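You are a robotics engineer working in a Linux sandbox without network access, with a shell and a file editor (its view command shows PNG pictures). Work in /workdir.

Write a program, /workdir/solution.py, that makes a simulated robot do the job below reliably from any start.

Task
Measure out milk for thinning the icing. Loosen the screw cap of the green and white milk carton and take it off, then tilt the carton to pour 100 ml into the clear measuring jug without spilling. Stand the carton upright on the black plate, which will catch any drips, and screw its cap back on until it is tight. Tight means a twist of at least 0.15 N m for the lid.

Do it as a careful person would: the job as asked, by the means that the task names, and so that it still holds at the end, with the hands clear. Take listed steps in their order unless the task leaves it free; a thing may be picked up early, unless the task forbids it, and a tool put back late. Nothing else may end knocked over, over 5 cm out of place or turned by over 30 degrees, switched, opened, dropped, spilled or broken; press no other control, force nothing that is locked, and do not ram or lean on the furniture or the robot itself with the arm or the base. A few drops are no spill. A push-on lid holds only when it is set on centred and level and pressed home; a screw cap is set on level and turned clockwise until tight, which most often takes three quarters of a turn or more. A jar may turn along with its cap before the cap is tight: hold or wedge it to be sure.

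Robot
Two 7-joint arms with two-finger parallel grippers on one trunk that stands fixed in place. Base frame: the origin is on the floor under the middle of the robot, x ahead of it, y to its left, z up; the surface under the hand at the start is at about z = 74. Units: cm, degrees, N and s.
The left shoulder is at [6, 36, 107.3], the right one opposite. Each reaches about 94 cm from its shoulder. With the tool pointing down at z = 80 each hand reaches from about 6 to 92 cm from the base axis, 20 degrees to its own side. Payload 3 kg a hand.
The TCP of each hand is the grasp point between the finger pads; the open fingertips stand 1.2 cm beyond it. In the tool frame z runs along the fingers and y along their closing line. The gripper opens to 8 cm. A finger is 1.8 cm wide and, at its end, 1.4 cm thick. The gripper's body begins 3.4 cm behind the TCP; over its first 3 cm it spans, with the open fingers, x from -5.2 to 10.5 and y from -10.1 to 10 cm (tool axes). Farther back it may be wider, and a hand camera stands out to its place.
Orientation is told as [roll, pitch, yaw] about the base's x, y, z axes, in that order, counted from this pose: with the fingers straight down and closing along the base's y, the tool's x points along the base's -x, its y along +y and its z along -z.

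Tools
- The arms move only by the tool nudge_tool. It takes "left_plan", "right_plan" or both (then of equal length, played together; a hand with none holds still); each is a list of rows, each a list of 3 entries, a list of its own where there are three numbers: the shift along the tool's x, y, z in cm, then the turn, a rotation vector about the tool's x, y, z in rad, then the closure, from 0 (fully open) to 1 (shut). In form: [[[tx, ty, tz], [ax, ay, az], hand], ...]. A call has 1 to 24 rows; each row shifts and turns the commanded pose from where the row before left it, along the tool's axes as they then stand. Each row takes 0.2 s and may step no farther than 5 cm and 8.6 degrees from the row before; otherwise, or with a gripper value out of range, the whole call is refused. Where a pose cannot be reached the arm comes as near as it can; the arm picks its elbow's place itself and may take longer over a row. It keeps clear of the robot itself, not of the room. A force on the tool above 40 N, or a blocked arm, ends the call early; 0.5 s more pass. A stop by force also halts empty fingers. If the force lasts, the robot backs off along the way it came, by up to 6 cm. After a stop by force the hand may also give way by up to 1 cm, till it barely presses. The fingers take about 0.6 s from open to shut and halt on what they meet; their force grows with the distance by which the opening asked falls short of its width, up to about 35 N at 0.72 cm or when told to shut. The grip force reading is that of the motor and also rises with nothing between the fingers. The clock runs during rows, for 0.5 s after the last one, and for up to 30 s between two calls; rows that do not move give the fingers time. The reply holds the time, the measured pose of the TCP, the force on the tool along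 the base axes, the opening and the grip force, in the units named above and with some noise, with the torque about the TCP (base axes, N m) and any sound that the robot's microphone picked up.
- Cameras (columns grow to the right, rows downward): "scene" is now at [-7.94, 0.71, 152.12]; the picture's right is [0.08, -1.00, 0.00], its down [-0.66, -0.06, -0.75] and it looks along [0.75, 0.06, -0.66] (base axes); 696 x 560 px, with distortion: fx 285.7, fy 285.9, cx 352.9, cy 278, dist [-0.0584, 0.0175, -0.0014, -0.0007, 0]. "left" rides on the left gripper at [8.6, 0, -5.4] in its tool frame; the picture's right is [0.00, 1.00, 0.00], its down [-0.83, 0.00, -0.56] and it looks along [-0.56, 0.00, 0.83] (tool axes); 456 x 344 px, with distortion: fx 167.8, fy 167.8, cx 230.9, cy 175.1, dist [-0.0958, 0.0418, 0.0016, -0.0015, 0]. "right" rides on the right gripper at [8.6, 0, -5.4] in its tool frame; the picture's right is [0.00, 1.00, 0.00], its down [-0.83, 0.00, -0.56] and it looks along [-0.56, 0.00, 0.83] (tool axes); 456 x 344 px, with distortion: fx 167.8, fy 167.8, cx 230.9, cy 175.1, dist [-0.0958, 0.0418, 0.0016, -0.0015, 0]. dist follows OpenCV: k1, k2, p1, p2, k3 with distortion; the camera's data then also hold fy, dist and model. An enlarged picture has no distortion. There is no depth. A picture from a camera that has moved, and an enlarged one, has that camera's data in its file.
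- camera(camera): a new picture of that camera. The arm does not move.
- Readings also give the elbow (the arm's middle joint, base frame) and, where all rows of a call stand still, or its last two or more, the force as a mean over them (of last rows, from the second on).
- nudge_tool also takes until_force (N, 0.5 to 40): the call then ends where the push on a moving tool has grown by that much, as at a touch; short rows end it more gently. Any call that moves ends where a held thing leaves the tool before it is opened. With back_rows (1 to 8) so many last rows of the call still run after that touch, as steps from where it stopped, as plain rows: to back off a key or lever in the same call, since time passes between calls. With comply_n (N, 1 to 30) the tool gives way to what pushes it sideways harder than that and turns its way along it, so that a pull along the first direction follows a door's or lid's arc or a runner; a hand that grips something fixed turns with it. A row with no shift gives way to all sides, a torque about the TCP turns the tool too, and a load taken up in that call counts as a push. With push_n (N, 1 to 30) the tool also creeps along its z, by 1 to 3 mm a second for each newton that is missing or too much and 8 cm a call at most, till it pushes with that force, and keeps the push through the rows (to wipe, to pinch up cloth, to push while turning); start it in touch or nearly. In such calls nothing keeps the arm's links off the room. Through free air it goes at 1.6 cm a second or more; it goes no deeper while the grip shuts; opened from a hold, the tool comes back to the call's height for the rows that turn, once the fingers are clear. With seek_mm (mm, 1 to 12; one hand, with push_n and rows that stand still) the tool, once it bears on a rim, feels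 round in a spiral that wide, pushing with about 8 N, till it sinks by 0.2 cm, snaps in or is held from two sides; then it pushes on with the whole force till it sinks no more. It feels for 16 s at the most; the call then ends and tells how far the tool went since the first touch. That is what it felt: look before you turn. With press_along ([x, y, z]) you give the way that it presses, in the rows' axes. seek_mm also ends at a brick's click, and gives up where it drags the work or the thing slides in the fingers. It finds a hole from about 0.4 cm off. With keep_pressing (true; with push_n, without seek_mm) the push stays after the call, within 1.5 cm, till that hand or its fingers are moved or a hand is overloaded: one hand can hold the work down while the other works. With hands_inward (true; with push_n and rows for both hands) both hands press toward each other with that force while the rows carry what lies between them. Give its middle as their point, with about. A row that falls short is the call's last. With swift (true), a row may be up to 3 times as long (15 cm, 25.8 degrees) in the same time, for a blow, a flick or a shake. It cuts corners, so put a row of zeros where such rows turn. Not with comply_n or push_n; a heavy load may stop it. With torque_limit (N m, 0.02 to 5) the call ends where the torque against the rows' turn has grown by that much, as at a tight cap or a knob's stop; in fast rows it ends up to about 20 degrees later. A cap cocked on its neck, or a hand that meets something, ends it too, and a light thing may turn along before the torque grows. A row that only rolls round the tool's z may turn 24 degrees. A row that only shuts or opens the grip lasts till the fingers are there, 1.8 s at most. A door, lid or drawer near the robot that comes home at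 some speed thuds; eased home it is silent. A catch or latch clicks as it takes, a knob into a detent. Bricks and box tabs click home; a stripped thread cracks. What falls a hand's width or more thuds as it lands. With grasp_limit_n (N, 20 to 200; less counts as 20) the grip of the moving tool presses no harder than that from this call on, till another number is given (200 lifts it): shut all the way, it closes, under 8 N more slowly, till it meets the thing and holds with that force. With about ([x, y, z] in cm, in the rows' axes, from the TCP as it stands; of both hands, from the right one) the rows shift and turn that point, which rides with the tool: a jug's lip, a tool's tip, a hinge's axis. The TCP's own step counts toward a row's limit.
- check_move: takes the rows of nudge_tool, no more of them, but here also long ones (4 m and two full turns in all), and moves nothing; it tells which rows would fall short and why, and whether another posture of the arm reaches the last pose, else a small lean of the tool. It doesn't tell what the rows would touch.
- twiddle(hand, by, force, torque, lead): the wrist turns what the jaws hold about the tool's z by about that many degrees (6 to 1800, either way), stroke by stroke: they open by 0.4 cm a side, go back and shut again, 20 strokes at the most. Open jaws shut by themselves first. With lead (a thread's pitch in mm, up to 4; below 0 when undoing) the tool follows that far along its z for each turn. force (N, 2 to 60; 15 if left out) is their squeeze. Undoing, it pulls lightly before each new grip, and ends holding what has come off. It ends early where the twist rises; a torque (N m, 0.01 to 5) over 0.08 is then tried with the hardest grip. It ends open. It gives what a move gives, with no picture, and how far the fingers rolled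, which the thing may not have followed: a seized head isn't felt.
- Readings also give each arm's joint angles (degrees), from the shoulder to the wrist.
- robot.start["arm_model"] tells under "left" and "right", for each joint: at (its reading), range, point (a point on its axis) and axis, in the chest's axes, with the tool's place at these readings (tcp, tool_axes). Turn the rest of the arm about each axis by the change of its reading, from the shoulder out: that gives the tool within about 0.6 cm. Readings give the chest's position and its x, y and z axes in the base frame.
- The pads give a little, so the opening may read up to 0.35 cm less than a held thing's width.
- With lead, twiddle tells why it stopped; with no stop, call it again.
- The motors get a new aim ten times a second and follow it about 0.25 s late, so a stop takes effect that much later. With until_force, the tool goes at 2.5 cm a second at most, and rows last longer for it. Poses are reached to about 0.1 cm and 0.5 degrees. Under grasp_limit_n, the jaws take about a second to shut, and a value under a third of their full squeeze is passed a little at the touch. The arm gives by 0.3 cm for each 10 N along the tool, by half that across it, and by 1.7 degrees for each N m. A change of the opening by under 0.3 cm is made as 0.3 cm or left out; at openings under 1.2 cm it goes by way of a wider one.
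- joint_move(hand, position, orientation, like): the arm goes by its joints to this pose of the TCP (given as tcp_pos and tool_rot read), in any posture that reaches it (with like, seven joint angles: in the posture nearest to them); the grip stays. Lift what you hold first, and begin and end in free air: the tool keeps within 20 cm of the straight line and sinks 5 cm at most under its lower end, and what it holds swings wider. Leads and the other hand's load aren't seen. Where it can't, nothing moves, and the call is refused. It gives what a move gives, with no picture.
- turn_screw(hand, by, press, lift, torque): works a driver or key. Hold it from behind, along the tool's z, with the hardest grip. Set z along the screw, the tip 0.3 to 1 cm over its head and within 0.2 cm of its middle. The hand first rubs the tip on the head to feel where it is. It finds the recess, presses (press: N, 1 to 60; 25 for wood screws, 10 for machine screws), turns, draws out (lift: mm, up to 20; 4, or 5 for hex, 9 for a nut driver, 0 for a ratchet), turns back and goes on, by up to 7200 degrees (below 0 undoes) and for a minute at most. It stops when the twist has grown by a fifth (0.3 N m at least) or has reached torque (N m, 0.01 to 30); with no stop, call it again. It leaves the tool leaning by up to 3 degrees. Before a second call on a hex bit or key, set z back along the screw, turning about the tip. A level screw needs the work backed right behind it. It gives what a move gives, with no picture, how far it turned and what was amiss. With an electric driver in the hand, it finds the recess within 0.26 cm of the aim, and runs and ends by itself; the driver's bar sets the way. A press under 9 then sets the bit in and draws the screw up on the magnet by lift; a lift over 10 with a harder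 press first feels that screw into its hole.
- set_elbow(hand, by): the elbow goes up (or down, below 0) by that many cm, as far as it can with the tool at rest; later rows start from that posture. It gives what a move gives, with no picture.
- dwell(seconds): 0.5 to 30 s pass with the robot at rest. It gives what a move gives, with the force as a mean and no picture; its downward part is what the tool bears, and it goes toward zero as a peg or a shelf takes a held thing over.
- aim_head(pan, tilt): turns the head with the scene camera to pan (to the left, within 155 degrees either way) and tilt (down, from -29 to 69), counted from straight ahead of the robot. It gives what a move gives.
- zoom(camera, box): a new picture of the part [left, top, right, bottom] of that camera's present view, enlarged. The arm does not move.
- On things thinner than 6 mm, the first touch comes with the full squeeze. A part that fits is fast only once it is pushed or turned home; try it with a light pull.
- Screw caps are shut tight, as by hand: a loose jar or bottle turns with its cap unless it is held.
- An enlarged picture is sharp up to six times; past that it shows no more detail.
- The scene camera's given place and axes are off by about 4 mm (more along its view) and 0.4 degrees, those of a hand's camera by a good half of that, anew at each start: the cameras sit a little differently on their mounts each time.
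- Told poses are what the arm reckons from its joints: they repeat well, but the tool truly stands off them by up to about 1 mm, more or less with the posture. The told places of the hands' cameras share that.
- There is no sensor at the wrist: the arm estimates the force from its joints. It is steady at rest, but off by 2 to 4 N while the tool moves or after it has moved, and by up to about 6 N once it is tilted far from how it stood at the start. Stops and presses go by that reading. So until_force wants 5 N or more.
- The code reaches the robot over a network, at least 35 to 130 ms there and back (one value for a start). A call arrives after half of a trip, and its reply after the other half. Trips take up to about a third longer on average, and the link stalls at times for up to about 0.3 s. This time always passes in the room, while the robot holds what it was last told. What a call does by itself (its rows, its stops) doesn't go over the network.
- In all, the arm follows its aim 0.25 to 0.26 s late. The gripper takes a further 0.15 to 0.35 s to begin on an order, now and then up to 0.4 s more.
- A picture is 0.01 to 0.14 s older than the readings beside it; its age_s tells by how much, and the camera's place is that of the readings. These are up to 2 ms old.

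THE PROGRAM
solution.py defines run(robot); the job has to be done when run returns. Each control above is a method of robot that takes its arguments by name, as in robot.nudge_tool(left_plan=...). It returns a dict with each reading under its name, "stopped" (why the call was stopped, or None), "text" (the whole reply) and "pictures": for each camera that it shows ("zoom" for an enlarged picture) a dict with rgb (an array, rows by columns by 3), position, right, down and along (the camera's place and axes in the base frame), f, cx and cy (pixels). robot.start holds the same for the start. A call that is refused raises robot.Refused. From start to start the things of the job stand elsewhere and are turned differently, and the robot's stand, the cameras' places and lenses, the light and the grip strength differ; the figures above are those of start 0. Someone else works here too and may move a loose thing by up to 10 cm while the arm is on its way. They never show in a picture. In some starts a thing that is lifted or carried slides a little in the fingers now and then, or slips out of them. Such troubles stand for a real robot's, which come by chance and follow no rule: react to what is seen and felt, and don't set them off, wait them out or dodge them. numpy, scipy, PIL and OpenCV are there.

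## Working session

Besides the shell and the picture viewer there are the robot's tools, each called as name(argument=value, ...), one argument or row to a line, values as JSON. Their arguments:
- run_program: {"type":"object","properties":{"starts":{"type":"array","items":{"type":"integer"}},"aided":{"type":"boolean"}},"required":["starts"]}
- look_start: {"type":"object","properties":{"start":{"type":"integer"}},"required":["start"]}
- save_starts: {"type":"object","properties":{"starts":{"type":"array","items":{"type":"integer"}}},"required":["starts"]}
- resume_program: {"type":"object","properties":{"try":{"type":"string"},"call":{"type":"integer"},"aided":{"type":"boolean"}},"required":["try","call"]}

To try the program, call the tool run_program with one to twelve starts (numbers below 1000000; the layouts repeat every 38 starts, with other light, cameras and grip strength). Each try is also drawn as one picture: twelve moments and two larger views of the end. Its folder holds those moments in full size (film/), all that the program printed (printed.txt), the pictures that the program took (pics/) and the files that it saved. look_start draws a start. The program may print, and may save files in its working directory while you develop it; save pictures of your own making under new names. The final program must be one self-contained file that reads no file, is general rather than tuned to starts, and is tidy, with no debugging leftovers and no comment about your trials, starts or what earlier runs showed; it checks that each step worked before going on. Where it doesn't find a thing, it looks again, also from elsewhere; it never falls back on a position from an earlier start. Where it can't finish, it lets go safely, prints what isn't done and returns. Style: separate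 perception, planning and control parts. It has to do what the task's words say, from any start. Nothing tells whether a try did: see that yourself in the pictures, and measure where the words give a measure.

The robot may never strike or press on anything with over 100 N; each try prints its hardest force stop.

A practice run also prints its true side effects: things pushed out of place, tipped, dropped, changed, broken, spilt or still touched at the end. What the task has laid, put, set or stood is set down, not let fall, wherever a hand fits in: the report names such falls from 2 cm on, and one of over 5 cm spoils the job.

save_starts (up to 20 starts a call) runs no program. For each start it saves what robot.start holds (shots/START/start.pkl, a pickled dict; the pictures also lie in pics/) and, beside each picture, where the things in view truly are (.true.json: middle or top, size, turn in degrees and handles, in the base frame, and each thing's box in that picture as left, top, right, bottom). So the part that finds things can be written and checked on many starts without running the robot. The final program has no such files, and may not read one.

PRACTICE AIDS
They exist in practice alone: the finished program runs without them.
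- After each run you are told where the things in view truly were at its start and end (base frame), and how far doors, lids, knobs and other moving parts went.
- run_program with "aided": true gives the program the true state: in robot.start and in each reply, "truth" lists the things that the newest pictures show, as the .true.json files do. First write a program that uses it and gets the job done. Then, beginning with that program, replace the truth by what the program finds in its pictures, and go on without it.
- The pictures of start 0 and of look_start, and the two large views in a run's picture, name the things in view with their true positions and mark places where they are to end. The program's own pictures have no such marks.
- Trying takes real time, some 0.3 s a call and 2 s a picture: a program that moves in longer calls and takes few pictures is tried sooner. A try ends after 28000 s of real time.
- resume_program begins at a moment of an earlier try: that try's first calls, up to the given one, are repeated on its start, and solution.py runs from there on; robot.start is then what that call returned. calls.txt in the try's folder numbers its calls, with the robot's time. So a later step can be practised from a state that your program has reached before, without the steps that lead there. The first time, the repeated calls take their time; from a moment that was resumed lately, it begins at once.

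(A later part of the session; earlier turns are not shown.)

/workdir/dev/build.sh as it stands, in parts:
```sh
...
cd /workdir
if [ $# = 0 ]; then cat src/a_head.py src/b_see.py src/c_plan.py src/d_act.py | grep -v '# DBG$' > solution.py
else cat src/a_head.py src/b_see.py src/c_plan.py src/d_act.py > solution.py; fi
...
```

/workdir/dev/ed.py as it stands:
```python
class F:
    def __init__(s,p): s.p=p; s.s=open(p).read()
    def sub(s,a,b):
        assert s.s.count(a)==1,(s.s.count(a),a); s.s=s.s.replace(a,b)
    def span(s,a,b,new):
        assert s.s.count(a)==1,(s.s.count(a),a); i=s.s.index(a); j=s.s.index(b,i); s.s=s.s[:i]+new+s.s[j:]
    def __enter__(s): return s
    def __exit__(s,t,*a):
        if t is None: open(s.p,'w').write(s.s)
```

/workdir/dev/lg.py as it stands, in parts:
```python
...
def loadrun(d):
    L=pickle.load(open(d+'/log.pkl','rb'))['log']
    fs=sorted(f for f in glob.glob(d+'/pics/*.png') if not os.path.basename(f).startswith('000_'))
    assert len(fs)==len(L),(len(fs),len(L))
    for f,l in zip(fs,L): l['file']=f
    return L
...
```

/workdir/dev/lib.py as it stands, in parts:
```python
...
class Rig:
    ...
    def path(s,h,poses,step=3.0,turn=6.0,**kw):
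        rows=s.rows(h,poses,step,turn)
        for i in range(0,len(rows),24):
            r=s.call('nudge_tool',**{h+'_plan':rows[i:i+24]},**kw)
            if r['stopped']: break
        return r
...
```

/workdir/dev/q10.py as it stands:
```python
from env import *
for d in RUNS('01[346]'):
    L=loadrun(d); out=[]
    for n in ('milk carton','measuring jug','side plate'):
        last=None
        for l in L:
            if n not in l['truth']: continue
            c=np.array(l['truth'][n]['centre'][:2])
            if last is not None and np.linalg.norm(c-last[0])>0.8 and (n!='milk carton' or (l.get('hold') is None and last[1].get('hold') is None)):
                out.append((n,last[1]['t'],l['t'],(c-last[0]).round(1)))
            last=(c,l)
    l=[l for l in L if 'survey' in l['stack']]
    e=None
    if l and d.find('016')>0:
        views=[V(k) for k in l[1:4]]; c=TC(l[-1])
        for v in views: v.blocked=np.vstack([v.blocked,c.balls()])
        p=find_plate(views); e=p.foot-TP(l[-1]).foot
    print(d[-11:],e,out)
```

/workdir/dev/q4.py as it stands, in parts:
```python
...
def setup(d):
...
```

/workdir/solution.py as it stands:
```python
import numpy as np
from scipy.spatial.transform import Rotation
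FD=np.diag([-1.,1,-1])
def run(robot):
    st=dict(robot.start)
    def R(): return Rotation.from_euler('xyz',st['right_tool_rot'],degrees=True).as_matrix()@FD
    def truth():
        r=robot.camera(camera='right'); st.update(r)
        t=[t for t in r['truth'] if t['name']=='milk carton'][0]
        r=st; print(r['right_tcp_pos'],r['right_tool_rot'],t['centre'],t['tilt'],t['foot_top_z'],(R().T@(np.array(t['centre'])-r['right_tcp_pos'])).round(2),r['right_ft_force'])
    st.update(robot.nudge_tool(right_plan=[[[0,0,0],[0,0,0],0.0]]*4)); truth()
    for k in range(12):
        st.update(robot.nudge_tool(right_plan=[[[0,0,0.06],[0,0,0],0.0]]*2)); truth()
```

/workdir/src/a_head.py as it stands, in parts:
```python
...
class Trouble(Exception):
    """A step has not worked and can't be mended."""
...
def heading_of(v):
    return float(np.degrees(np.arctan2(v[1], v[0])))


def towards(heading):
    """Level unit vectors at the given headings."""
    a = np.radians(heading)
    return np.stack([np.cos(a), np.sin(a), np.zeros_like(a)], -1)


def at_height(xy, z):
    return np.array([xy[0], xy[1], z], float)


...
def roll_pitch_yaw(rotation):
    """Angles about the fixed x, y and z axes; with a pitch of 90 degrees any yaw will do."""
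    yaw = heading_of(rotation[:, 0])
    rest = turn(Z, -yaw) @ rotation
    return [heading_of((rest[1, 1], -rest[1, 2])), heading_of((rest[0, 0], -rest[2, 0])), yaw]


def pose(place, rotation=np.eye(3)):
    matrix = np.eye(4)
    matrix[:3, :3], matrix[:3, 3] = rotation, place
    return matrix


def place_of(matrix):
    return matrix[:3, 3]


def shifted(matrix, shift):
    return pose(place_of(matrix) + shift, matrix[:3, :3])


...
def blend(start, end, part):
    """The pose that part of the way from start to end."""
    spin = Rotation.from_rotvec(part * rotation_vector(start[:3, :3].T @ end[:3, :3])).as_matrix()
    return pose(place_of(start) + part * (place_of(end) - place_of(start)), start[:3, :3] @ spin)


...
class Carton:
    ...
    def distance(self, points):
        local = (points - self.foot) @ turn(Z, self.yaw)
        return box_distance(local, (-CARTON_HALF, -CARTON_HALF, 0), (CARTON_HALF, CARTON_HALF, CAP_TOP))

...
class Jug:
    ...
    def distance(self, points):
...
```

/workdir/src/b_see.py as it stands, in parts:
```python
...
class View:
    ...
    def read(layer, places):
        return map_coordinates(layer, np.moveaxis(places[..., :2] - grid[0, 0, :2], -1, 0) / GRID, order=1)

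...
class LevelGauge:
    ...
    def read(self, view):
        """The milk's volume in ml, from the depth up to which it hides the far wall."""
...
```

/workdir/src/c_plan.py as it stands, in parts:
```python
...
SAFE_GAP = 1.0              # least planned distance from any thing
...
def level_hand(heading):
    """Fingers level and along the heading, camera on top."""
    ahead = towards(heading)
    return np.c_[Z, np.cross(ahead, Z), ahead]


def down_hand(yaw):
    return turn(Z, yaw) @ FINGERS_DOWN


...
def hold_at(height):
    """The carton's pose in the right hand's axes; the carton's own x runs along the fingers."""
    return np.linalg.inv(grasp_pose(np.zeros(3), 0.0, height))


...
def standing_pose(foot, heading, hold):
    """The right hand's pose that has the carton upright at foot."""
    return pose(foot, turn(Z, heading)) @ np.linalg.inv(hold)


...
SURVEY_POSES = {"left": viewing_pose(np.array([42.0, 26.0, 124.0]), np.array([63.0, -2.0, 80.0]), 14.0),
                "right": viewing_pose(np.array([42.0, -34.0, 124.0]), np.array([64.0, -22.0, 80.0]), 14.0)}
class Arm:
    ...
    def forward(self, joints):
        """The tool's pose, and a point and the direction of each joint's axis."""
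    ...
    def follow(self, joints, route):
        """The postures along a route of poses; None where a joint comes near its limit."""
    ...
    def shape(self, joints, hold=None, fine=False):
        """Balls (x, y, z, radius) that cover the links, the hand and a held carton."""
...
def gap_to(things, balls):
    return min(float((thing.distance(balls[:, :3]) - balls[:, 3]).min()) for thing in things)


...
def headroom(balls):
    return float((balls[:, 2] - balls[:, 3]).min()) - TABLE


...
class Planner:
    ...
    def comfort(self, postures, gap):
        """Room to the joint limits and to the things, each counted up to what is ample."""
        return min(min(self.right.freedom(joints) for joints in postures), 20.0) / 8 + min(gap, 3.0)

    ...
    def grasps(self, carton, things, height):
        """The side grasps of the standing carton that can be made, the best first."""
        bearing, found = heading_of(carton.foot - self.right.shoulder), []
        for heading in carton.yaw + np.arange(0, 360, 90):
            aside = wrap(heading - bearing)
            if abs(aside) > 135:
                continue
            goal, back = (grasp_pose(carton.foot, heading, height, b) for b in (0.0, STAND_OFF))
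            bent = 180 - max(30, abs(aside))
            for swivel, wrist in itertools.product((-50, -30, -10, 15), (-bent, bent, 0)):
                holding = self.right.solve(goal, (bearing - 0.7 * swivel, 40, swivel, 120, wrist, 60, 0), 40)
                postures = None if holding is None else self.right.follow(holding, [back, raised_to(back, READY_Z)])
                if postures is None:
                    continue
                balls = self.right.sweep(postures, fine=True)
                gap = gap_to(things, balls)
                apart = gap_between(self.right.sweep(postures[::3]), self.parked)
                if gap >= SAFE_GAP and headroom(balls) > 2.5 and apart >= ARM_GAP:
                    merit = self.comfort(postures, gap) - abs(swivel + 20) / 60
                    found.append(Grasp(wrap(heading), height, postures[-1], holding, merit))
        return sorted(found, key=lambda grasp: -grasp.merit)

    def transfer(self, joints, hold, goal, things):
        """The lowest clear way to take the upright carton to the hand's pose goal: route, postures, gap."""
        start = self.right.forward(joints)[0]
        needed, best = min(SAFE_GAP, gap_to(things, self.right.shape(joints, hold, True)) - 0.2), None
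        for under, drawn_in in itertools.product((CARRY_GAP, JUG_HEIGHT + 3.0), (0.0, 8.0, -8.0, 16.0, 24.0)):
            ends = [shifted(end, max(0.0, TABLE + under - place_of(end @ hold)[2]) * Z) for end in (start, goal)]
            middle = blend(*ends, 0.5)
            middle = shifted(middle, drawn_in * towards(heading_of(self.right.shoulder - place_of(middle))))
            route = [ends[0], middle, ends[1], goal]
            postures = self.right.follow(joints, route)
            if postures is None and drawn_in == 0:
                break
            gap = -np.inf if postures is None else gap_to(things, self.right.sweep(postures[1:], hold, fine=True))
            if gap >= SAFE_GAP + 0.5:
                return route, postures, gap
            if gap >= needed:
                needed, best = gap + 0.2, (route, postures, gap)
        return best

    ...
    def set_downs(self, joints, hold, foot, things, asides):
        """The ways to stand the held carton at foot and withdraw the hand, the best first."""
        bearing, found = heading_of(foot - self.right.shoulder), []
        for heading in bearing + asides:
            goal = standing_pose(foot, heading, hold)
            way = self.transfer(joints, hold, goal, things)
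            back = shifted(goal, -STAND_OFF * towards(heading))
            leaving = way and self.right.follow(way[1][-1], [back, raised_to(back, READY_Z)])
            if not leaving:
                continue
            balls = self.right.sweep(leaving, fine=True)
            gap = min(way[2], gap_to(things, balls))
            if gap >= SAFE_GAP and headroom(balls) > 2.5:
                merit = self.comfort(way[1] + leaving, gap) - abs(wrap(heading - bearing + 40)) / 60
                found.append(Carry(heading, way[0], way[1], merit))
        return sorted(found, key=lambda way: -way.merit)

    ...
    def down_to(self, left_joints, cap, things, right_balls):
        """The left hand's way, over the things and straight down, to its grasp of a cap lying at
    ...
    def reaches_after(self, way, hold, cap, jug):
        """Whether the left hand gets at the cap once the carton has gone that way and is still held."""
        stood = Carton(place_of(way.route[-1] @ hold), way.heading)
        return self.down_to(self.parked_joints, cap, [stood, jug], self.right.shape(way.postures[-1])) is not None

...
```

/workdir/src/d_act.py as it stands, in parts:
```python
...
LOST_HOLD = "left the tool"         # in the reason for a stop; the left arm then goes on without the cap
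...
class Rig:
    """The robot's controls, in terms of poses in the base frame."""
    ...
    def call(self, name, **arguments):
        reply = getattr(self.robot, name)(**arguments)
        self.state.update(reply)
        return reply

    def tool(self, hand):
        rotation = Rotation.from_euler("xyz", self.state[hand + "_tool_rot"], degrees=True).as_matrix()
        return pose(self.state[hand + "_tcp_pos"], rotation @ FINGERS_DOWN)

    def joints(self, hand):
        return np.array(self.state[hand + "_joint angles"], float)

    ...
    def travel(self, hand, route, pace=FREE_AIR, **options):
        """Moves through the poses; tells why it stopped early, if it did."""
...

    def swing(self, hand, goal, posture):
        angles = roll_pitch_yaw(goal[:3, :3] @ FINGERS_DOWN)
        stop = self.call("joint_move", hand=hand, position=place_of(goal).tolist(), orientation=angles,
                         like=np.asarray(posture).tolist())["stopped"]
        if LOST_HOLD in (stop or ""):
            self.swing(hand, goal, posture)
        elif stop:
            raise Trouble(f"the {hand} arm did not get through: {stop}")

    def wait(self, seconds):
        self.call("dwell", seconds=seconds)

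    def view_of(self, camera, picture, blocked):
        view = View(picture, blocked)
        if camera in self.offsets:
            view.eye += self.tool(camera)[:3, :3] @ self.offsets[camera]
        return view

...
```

```bash
cd /workdir; cat > dev/q17.py <<'EOF'
__name__='x'
exec(open('dev/q4.py').read())
P,c,j,p,room=setup('runs/018_start86')
L=loadrun('runs/018_start86'); l=L[-1]
j=Jug(*l['jug']); hold=hold_at(8.5); joints=l['joints']['right']
start=P.right.forward(joints)[0]
for foot,heading in (((65,-4.5),-31),((62,-4),-10)):
    goal=standing_pose(at_height(foot,74),heading,hold)
    for under, drawn_in in itertools.product((CARRY_GAP, JUG_HEIGHT + 3.0), (0.0, 8.0, -8.0)):
        ends = [shifted(end, max(0.0, TABLE + under - place_of(end @ hold)[2]) * Z) for end in (start, goal)]
        middle = blend(*ends, 0.5)
        middle = shifted(middle, drawn_in * towards(heading_of(P.right.shoulder - place_of(middle))))
        route = [ends[0], middle, ends[1], goal]
        ps=P.right.follow(joints,route)
        if ps is None: print(under,drawn_in,None); continue
        print(under,drawn_in,np.array([gap_to([j],P.right.shape(q,hold,True)) for q in ps]).round(1))
b=P.right.shape(ps[-1],hold,True); i=(j.distance(b[:,:3])-b[:,3]).argmin(); print(i,b[i],j)
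b=P.right.shape(joints,hold,True); i=(j.distance(b[:,:3])-b[:,3]).argmin(); print(i,b[i],j)
print(P.right.forward(joints)[1])
EOF
time python3 dev/q17.py
```

```text
4.5 0.0 [1.2 1.  1.  1.4 2.2 3.1 4.1 4.  4.6]
4.5 8.0 [ 1.2  1.   1.  -0.8 -1.1 -0.9  0.8  1.7  4.1  4.   4.6]
4.5 -8.0 [1.2 1.  1.  3.6 6.2 8.9 7.  5.6 4.1 4.  4.6]
17.5 0.0 [ 1.2  1.   1.   2.3  5.7  8.1  8.2  8.7  9.6 10.   6.9  4.6  4.1  4.1  4.6]
17.5 8.0 [ 1.2  1.   1.   2.3  5.7  8.1  5.8  4.   3.1  5.   7.9 10.   6.9  4.6  4.1  4.1  4.6]
17.5 -8.0 [ 1.2  1.   1.   2.3  5.7  8.1  9.8 11.  12.7 11.4 10.6 10.   6.9  4.6  4.1  4.1  4.6]
4.5 0.0 [1.2 1.  1.  0.6 0.5 0.7 0.9 1.4 2.2 2.2 3. ]
4.5 8.0 [ 1.2  1.   1.  -0.9 -2.1 -1.7 -1.4 -0.3 -0.1  2.2  2.2  3. ]
4.5 -8.0 [1.2 1.  1.  3.1 5.3 6.6 5.6 4.  2.8 2.2 2.2 3. ]
17.5 0.0 [1.2 1.  1.  2.3 5.7 8.1 7.7 7.6 7.8 8.3 8.6 9.3 6.  3.  2.2 2.2 3. ]
17.5 8.0 [1.2 1.  1.  2.3 5.7 8.1 6.  4.4 3.4 3.  4.6 6.9 9.3 6.  3.  2.2 2.2 3. ]
17.5 -8.0 [ 1.2  1.   1.   2.3  5.7  8.1  9.6 10.5 11.7 10.7  9.9  9.5  9.3  6.   3.   2.2  2.2  3. ]
205 [ 55.27 -13.07  84.9    0.  ] Jug(foot=array([ 55.6 , -22.17,  74.  ]), handle=-82.0)
206 [ 60.76 -17.47  84.94   0.  ] Jug(foot=array([ 55.6 , -22.17,  74.  ]), handle=-82.0)
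[[  6.01 -36.   107.3 ]
 [  6.01 -36.   107.3 ]
 [ 21.43 -11.6  120.15]
 [ 26.48 -11.34 113.62]
 [ 55.34  -0.47  89.32]
 [ 55.34  -0.47  89.32]
 [ 65.83  -6.51  82.58]]
real	0m1.097s
user	0m1.401s
sys	0m0.074s
```

```bash
cd /workdir; tail -4 runs/018_start79/calls.txt; cat > /tmp/p.py <<'EOF'
import sys; sys.path.insert(0,'dev')
from ed import F
with F('src/c_plan.py') as f:
    f.sub("needed, best = min(SAFE_GAP, gap_to(things, self.right.shape(joints, hold, True)) - 0.2), None","needed, best = min(SAFE_GAP - 0.2, gap_to(things, self.right.shape(joints, hold, True)) - 0.5), None")
    f.sub('''            gap = min(way[2], gap_to(things, balls))
            if gap >= SAFE_GAP and headroom(balls) > 2.5:
                merit = self.comfort(way[1] + leaving, gap)''','''            gap = gap_to(things, balls)
            if gap >= SAFE_GAP and headroom(balls) > 2.5:
                merit = self.comfort(way[1] + leaving, min(gap, way[2]))''')
EOF
python3 /tmp/p.py; cat > dev/e11.py <<'EOF'

def run(robot):
    st=robot.start
    rig=Rig.__new__(Rig); rig.robot=robot; rig.state=dict(st); rig.closure={'left':0.,'right':0.}
    def show(t): print(t,rig.state['right_tcp_pos'],np.round(rig.joints('right')),rig.state['left_tcp_pos'])
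    show('start')
    def tryit(goal,like):
        try: rig.swing('right',goal,like); show('ok'); return True
        except robot.Refused as e: print('refused',e); return False
    home=rig.tool('right'); q0=rig.joints('right')
    print(SURVEY_POSES['right'])
    for y,hd in ((-5,-25),(-20,-45),(-32,-60)):
        print(rig.travel('right',[pose((48,y,120),level_hand(hd))])); show('moved')
        if tryit(SURVEY_POSES['right'],(0,-20,0,125,0,80,0)): break
    tryit(home,q0)
    tryit(pose((40,-40,120),down_hand(0)),(0,-20,0,125,0,80,0))
EOF
cat src/a_head.py src/b_see.py src/c_plan.py src/d_act.py dev/e11.py > solution.py; grep -m3 "right" runs/018_start79/printed.txt | cut -c1-200
```

```text
286 379.7 s nudge_tool
287 383.1 s nudge_tool
288 385.7 s nudge_tool
289 386.9 s nudge_tool
    nudge_tool 5.9 right [50.21, -29.48, 120.1] q [  0 -26   6 128   7  69 -25] F [0.2, -0.2, 0.2] M [-0.21, -0.05, -0.35] o 7.99 
    joint_move 14.2 right [67.89, -11.03, 114.02] q [ 54  58 -31  51 -56 118 -75] F [0.0, 3.9, -4.6] M [-0.4, -0.23, -0.1] o 7.99 
    nudge_tool 15.2 right [67.95, -11.11, 113.95] q [ 55  58 -31  52 -56 118 -75] F [-0.1, 3.9, -4.3] M [-0.52, -0.08, -0.07] o 7.99 
```

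resume_program(
  try="018_start79",
  call=289,
)

```text
start 79: the program ran to its end; ended at 400 s after 4 calls; force stops 0; side effects: none; picture: runs/021_start79/film.png
truly, at the start (base frame, cm): milk carton middle [68.1, -20.6, 85.6], turned 178.0 degrees; measuring jug middle [59.0, -36.3, 81.2], turned -4.0 degrees; side plate middle [58.0, 12.6, 75.0], turned -11.0 degrees; lid middle [68.1, -20.6, 97.1], turned 178.0 degrees
truly, at the end (base frame, cm): milk carton middle [57.5, 12.7, 86.3], turned -90.0 degrees; measuring jug middle [59.0, -36.3, 81.2], turned -4.0 degrees; side plate middle [58.0, 12.6, 75.0], turned -11.0 degrees
start [47.87, 12.81, 119.99] [ 110.    5.  -48.  119. -102.   65.  -55.] [32.98, 50.02, 120.0]
[[-8.65948122e-01 -4.78852131e-01  1.44341564e-01  5.02265983e+01]
 [-4.72335339e-01  8.77895573e-01  7.87317624e-02 -2.95127646e+01]
 [-1.64417693e-01  0.00000000e+00 -9.86390806e-01  1.20087482e+02]
 [ 0.00000000e+00  0.00000000e+00  0.00000000e+00  1.00000000e+00]]
None
moved [48.01, -5.04, 119.98] [ 109.  -16.  -46.  135. -100.   95.  -56.] [32.98, 50.0, 120.01]
ok [50.23, -29.52, 120.12] [  8. -26.  -0. 128.   4.  69. -23.] [32.98, 50.0, 120.01]
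ok [47.84, 12.86, 120.0] [ 103.    4.  -41.  119. -103.   66.  -55.] [32.97, 50.01, 120.0]
ok [40.03, -39.97, 120.03] [-10. -39.   2. 136.   2.  83.  -8.] [32.98, 50.02, 120.0]
```

```bash
cd /workdir; cat > /tmp/p.py <<'EOF'
import sys; sys.path.insert(0,'dev')
from ed import F
with F('src/c_plan.py') as f:
    f.sub('''        return self.down_to(self.parked_joints, cap, [stood, jug], self.right.shape(way.postures[-1])) is not None''',
'''        balls = self.right.shape(way.postures[-1]) + (0, 0, 0, 1.5)       # its posture will differ a little
        return self.down_to(self.parked_joints, cap, [stood, jug], balls) is not None''')
with F('src/d_act.py') as f:
    f.span('    def swing(self, hand, goal, posture):','    def wait(self','''    def swing(self, hand, goal, posture):
        """Goes by the joints, from high up; where the robot finds no way, it asks again from a little nearer."""
        for _ in range(5):
            try:
                stop = self.call("joint_move", hand=hand, position=place_of(goal).tolist(), like=np.asarray(posture).tolist(),
                                 orientation=roll_pitch_yaw(goal[:3, :3] @ FINGERS_DOWN))["stopped"]
            except self.robot.Refused as refusal:
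                stop, start = str(refusal), self.tool(hand)
                self.travel(hand, [shifted(start, at_height(place_of(goal) - place_of(start), 9.0) / 3)])
                continue
            if not stop:
                return
            if LOST_HOLD not in stop:
                break
        raise Trouble(f"the {hand} arm did not get through: {stop}")

''')
EOF
python3 /tmp/p.py; cd dev; sed -i "s/RUNS('01\[346\]')/RUNS(sys.argv[1])/; s/if l and d.find('016')>0:/if 0:/; s/out.append((n,last\[1\]\['t'\],l\['t'\],/out.append((n,last[1]['t'],last[1]['stack'][2:-2],l['t'],l['stack'][2:-2],/" q10.py; python3 q10.py 018 | cut -c1-400
```

```text
018_start76 None []
018_start77 None []
018_start78 None [('side plate', 37.5, ['uncap', 'neck_view'], 98.5, ['uncap', 'g', 'put_cap_down', 'g', 'look_at_cap'], array([ 2.3, -2. ]))]
018_start79 None []
018_start80 None []
018_start81 None []
018_start82 None [('side plate', 300.6, ['stand_on_plate', 'g', 'look_at_plate', 'look_again', 'close_up'], 305.6, ['stand_on_plate', 'g', 'pick_cap', 'g', 'look_at_cap'], array([5.7, 0.7])), ('side plate', 305.6, ['stand_on_plate', 'g', 'pick_cap', 'g', 'look_at_cap'], 312.1, ['stand_on_plate', 'g', 'pick_cap', 'g', 'held_cap'], array([2.7, 0.4]))]
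018_start83 None []
018_start84 None []
018_start86 None []
018_start91 None []
018_start93 None []
```

```bash
cd /workdir; cat dev/build.sh; wc -l src/*; cat src/a_head.py
```

```text
#!/bin/bash
# build.sh [extra dev files...]; with no argument the clean program
cd /workdir
if [ $# = 0 ]; then cat src/a_head.py src/b_see.py src/c_plan.py src/d_act.py | grep -v '# DBG$' > solution.py
else cat src/a_head.py src/b_see.py src/c_plan.py src/d_act.py > solution.py; fi
for f in "$@"; do cat dev/$f.py >> solution.py; done
python3 -m py_compile solution.py && wc -l solution.py
   195 src/a_head.py
   512 src/b_see.py
   520 src/c_plan.py
   780 src/d_act.py
  2007 total
"""Measure 100 ml of milk from a screw-cap carton into a clear jug, then stand the
carton on the black plate and screw its cap back on.

The right hand holds and tilts the carton. The left hand works the cap, which waits on
the table during the pour, and its camera reads the level in the jug.
Units are cm, degrees, N and ml; a pose is a 4 x 4 matrix in the base frame.
"""
import copy
import itertools
from dataclasses import dataclass
from functools import cached_property

import cv2
import numpy as np
from scipy.ndimage import gaussian_filter1d, map_coordinates, maximum_filter1d
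from scipy.optimize import least_squares, minimize
from scipy.spatial.transform import Rotation

# ------------------------------------------------------------------ the things
TARGET_ML = 100.0
TABLE = 74.0
WORK_AREA = ((40.0, 92.0), (-62.0, 36.0))      # x and y range that is searched
WORK_CORNERS = np.array(list(itertools.product(*WORK_AREA, (TABLE, TABLE + 24))))

CARTON_HALF, CARTON_TOP = 3.45, 22.1           # heights count from the carton's foot
FACE_HALF = 3.22                               # of a face, up to its rounded edges
FLANGE_HEIGHT, FLANGE_RADIUS = 22.2, 1.6       # the white ring round the neck
LIP_HEIGHT, LIP_RADIUS = 23.3, 1.1
CAP_TOP, CAP_RADIUS, CAP_HEIGHT = 23.6, 1.35, 1.1
NECK_SHUT, NECK_BARE = 0.32, 1.18              # the white that shows over the flange, with and without the cap
CAP_PROFILE = ((1.33, -0.55), (1.33, 0.4), (1.2, 0.55))        # radius and height from its middle
CARTON_BALLS = np.array([(0, 0, z, 4.9) for z in (3, 7, 11, 15, 19.5)])

JUG_HEIGHT, JUG_FOOT_RADIUS, JUG_FLARE = 14.5, 5.07, 0.063
JUG_FLOOR, JUG_FLOOR_RADIUS = 0.27, 4.79
HANDLE_REACH, HANDLE_HALF_WIDTH, SPOUT_REACH = 10.4, 1.1, 6.9
HANDLE_LINE = np.array([(6.6, 13.7), (7.6, 13.7), (8.6, 13.6), (9.5, 13.0), (9.9, 12.0)]      # reach and height
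                       + [(9.5 + 0.035 * height, height) for height in range(11, 3, -1)])

PLATE_RADIUS, PLATE_RIM, PLATE_FLOOR = 9.9, 2.0, 0.6


class Trouble(Exception):
    """A step has not worked and can't be mended."""


# -------------------------------------------------------------------- geometry
X, Y, Z = np.eye(3)
FINGERS_DOWN = np.diag([-1.0, 1.0, -1.0])


def unit(v):
    return v / np.linalg.norm(v, axis=-1, keepdims=True)


def wrap(angle, period=360.0):
    return (angle + period / 2) % period - period / 2


def heading_of(v):
    return float(np.degrees(np.arctan2(v[1], v[0])))


def towards(heading):
    """Level unit vectors at the given headings."""
    a = np.radians(heading)
    return np.stack([np.cos(a), np.sin(a), np.zeros_like(a)], -1)


def at_height(xy, z):
    return np.array([xy[0], xy[1], z], float)


def turn(axis, angle):
    """Rotation matrix about a unit axis."""
    x, y, z = axis
    c, s = np.cos(np.radians(angle)), np.sin(np.radians(angle))
    k = 1 - c
    return np.array([[c + x * x * k, x * y * k - z * s, x * z * k + y * s],
                     [y * x * k + z * s, c + y * y * k, y * z * k - x * s],
                     [z * x * k - y * s, z * y * k + x * s, c + z * z * k]])


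def rotation_vector(rotation):
    return Rotation.from_matrix(rotation).as_rotvec()


def roll_pitch_yaw(rotation):
    """Angles about the fixed x, y and z axes; with a pitch of 90 degrees any yaw will do."""
    yaw = heading_of(rotation[:, 0])
    rest = turn(Z, -yaw) @ rotation
    return [heading_of((rest[1, 1], -rest[1, 2])), heading_of((rest[0, 0], -rest[2, 0])), yaw]


def pose(place, rotation=np.eye(3)):
    matrix = np.eye(4)
    matrix[:3, :3], matrix[:3, 3] = rotation, place
    return matrix


def place_of(matrix):
    return matrix[:3, 3]


def shifted(matrix, shift):
    return pose(place_of(matrix) + shift, matrix[:3, :3])


def carry(matrix, points):
    """Points given in a pose's own axes, in the frame of that pose."""
    return np.asarray(points) @ matrix[:3, :3].T + place_of(matrix)


def blend(start, end, part):
    """The pose that part of the way from start to end."""
    spin = Rotation.from_rotvec(part * rotation_vector(start[:3, :3].T @ end[:3, :3])).as_matrix()
    return pose(place_of(start) + part * (place_of(end) - place_of(start)), start[:3, :3] @ spin)


def separation(start, end):
    """The distance and the angle between two poses."""
    spin = rotation_vector(start[:3, :3].T @ end[:3, :3])
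    return float(np.linalg.norm(place_of(end) - place_of(start))), float(np.degrees(np.linalg.norm(spin)))


def between(start, end, step, swing):
    """Poses from start (left out) to end, at most step cm and swing degrees apart."""
    distance, angle = separation(start, end)
    count = max(1, int(np.ceil(max(distance / step, angle / swing))))
    return [blend(start, end, (i + 1) / count) for i in range(count)]


def ring(centre, radius, headings):
    return centre + np.asarray(radius)[..., None] * towards(np.asarray(headings, float))


def box_surface(low, high, spacing):
    """Points that cover the faces of a box."""
    axes = [np.linspace(a, b, int(np.ceil((b - a) / spacing)) + 1) for a, b in zip(low, high)]
    points = np.stack(np.meshgrid(*axes), -1).reshape(-1, 3)
    return points[(np.isclose(points, low) | np.isclose(points, high)).any(1)]


def box_distance(points, low, high):
    out = np.maximum(np.asarray(low) - points, points - np.asarray(high))
    return np.linalg.norm(np.maximum(out, 0), axis=-1) + np.minimum(out.max(-1), 0)


def jug_radius(height):
    return JUG_FOOT_RADIUS + JUG_FLARE * height


@dataclass
class Carton:
    """The carton standing upright; yaw is the heading of one of its faces."""
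    foot: np.ndarray
    yaw: float

    def distance(self, points):
        local = (points - self.foot) @ turn(Z, self.yaw)
        return box_distance(local, (-CARTON_HALF, -CARTON_HALF, 0), (CARTON_HALF, CARTON_HALF, CAP_TOP))

    def balls(self):
        return CARTON_BALLS + np.r_[self.foot, 0]


@dataclass
class Jug:
    """foot is the middle of the jug's round base, handle the heading of its handle."""
    foot: np.ndarray
    handle: float

    def distance(self, points):
        local = (points - self.foot) @ turn(Z, self.handle)
        side = np.hypot(local[..., 0], local[..., 1]) - jug_radius(np.clip(local[..., 2], 0, JUG_HEIGHT))
        over = local[..., 2] - JUG_HEIGHT
        body = np.hypot(np.maximum(side, 0), np.maximum(over, 0)) + np.minimum(np.maximum(side, over), 0)
        handle = box_distance(local, (0, -HANDLE_HALF_WIDTH, 3), (HANDLE_REACH, HANDLE_HALF_WIDTH, JUG_HEIGHT - 0.3))
        spout = box_distance(local, (-SPOUT_REACH, -0.8, JUG_HEIGHT - 1.5), (0, 0.8, JUG_HEIGHT))
        return np.minimum(body, np.minimum(handle, spout))

    def balls(self):
        return np.array([(*self.foot + height * Z, jug_radius(height) + 1.2) for height in (2.0, 7.0, 12.0)])


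@dataclass
class Plate:
    foot: np.ndarray

    def distance(self, points):
        local = points - self.foot
        side, over = np.hypot(local[..., 0], local[..., 1]) - PLATE_RADIUS, local[..., 2] - PLATE_RIM
        return np.hypot(np.maximum(side, 0), np.maximum(over, 0)) + np.minimum(np.maximum(side, over), 0)
```

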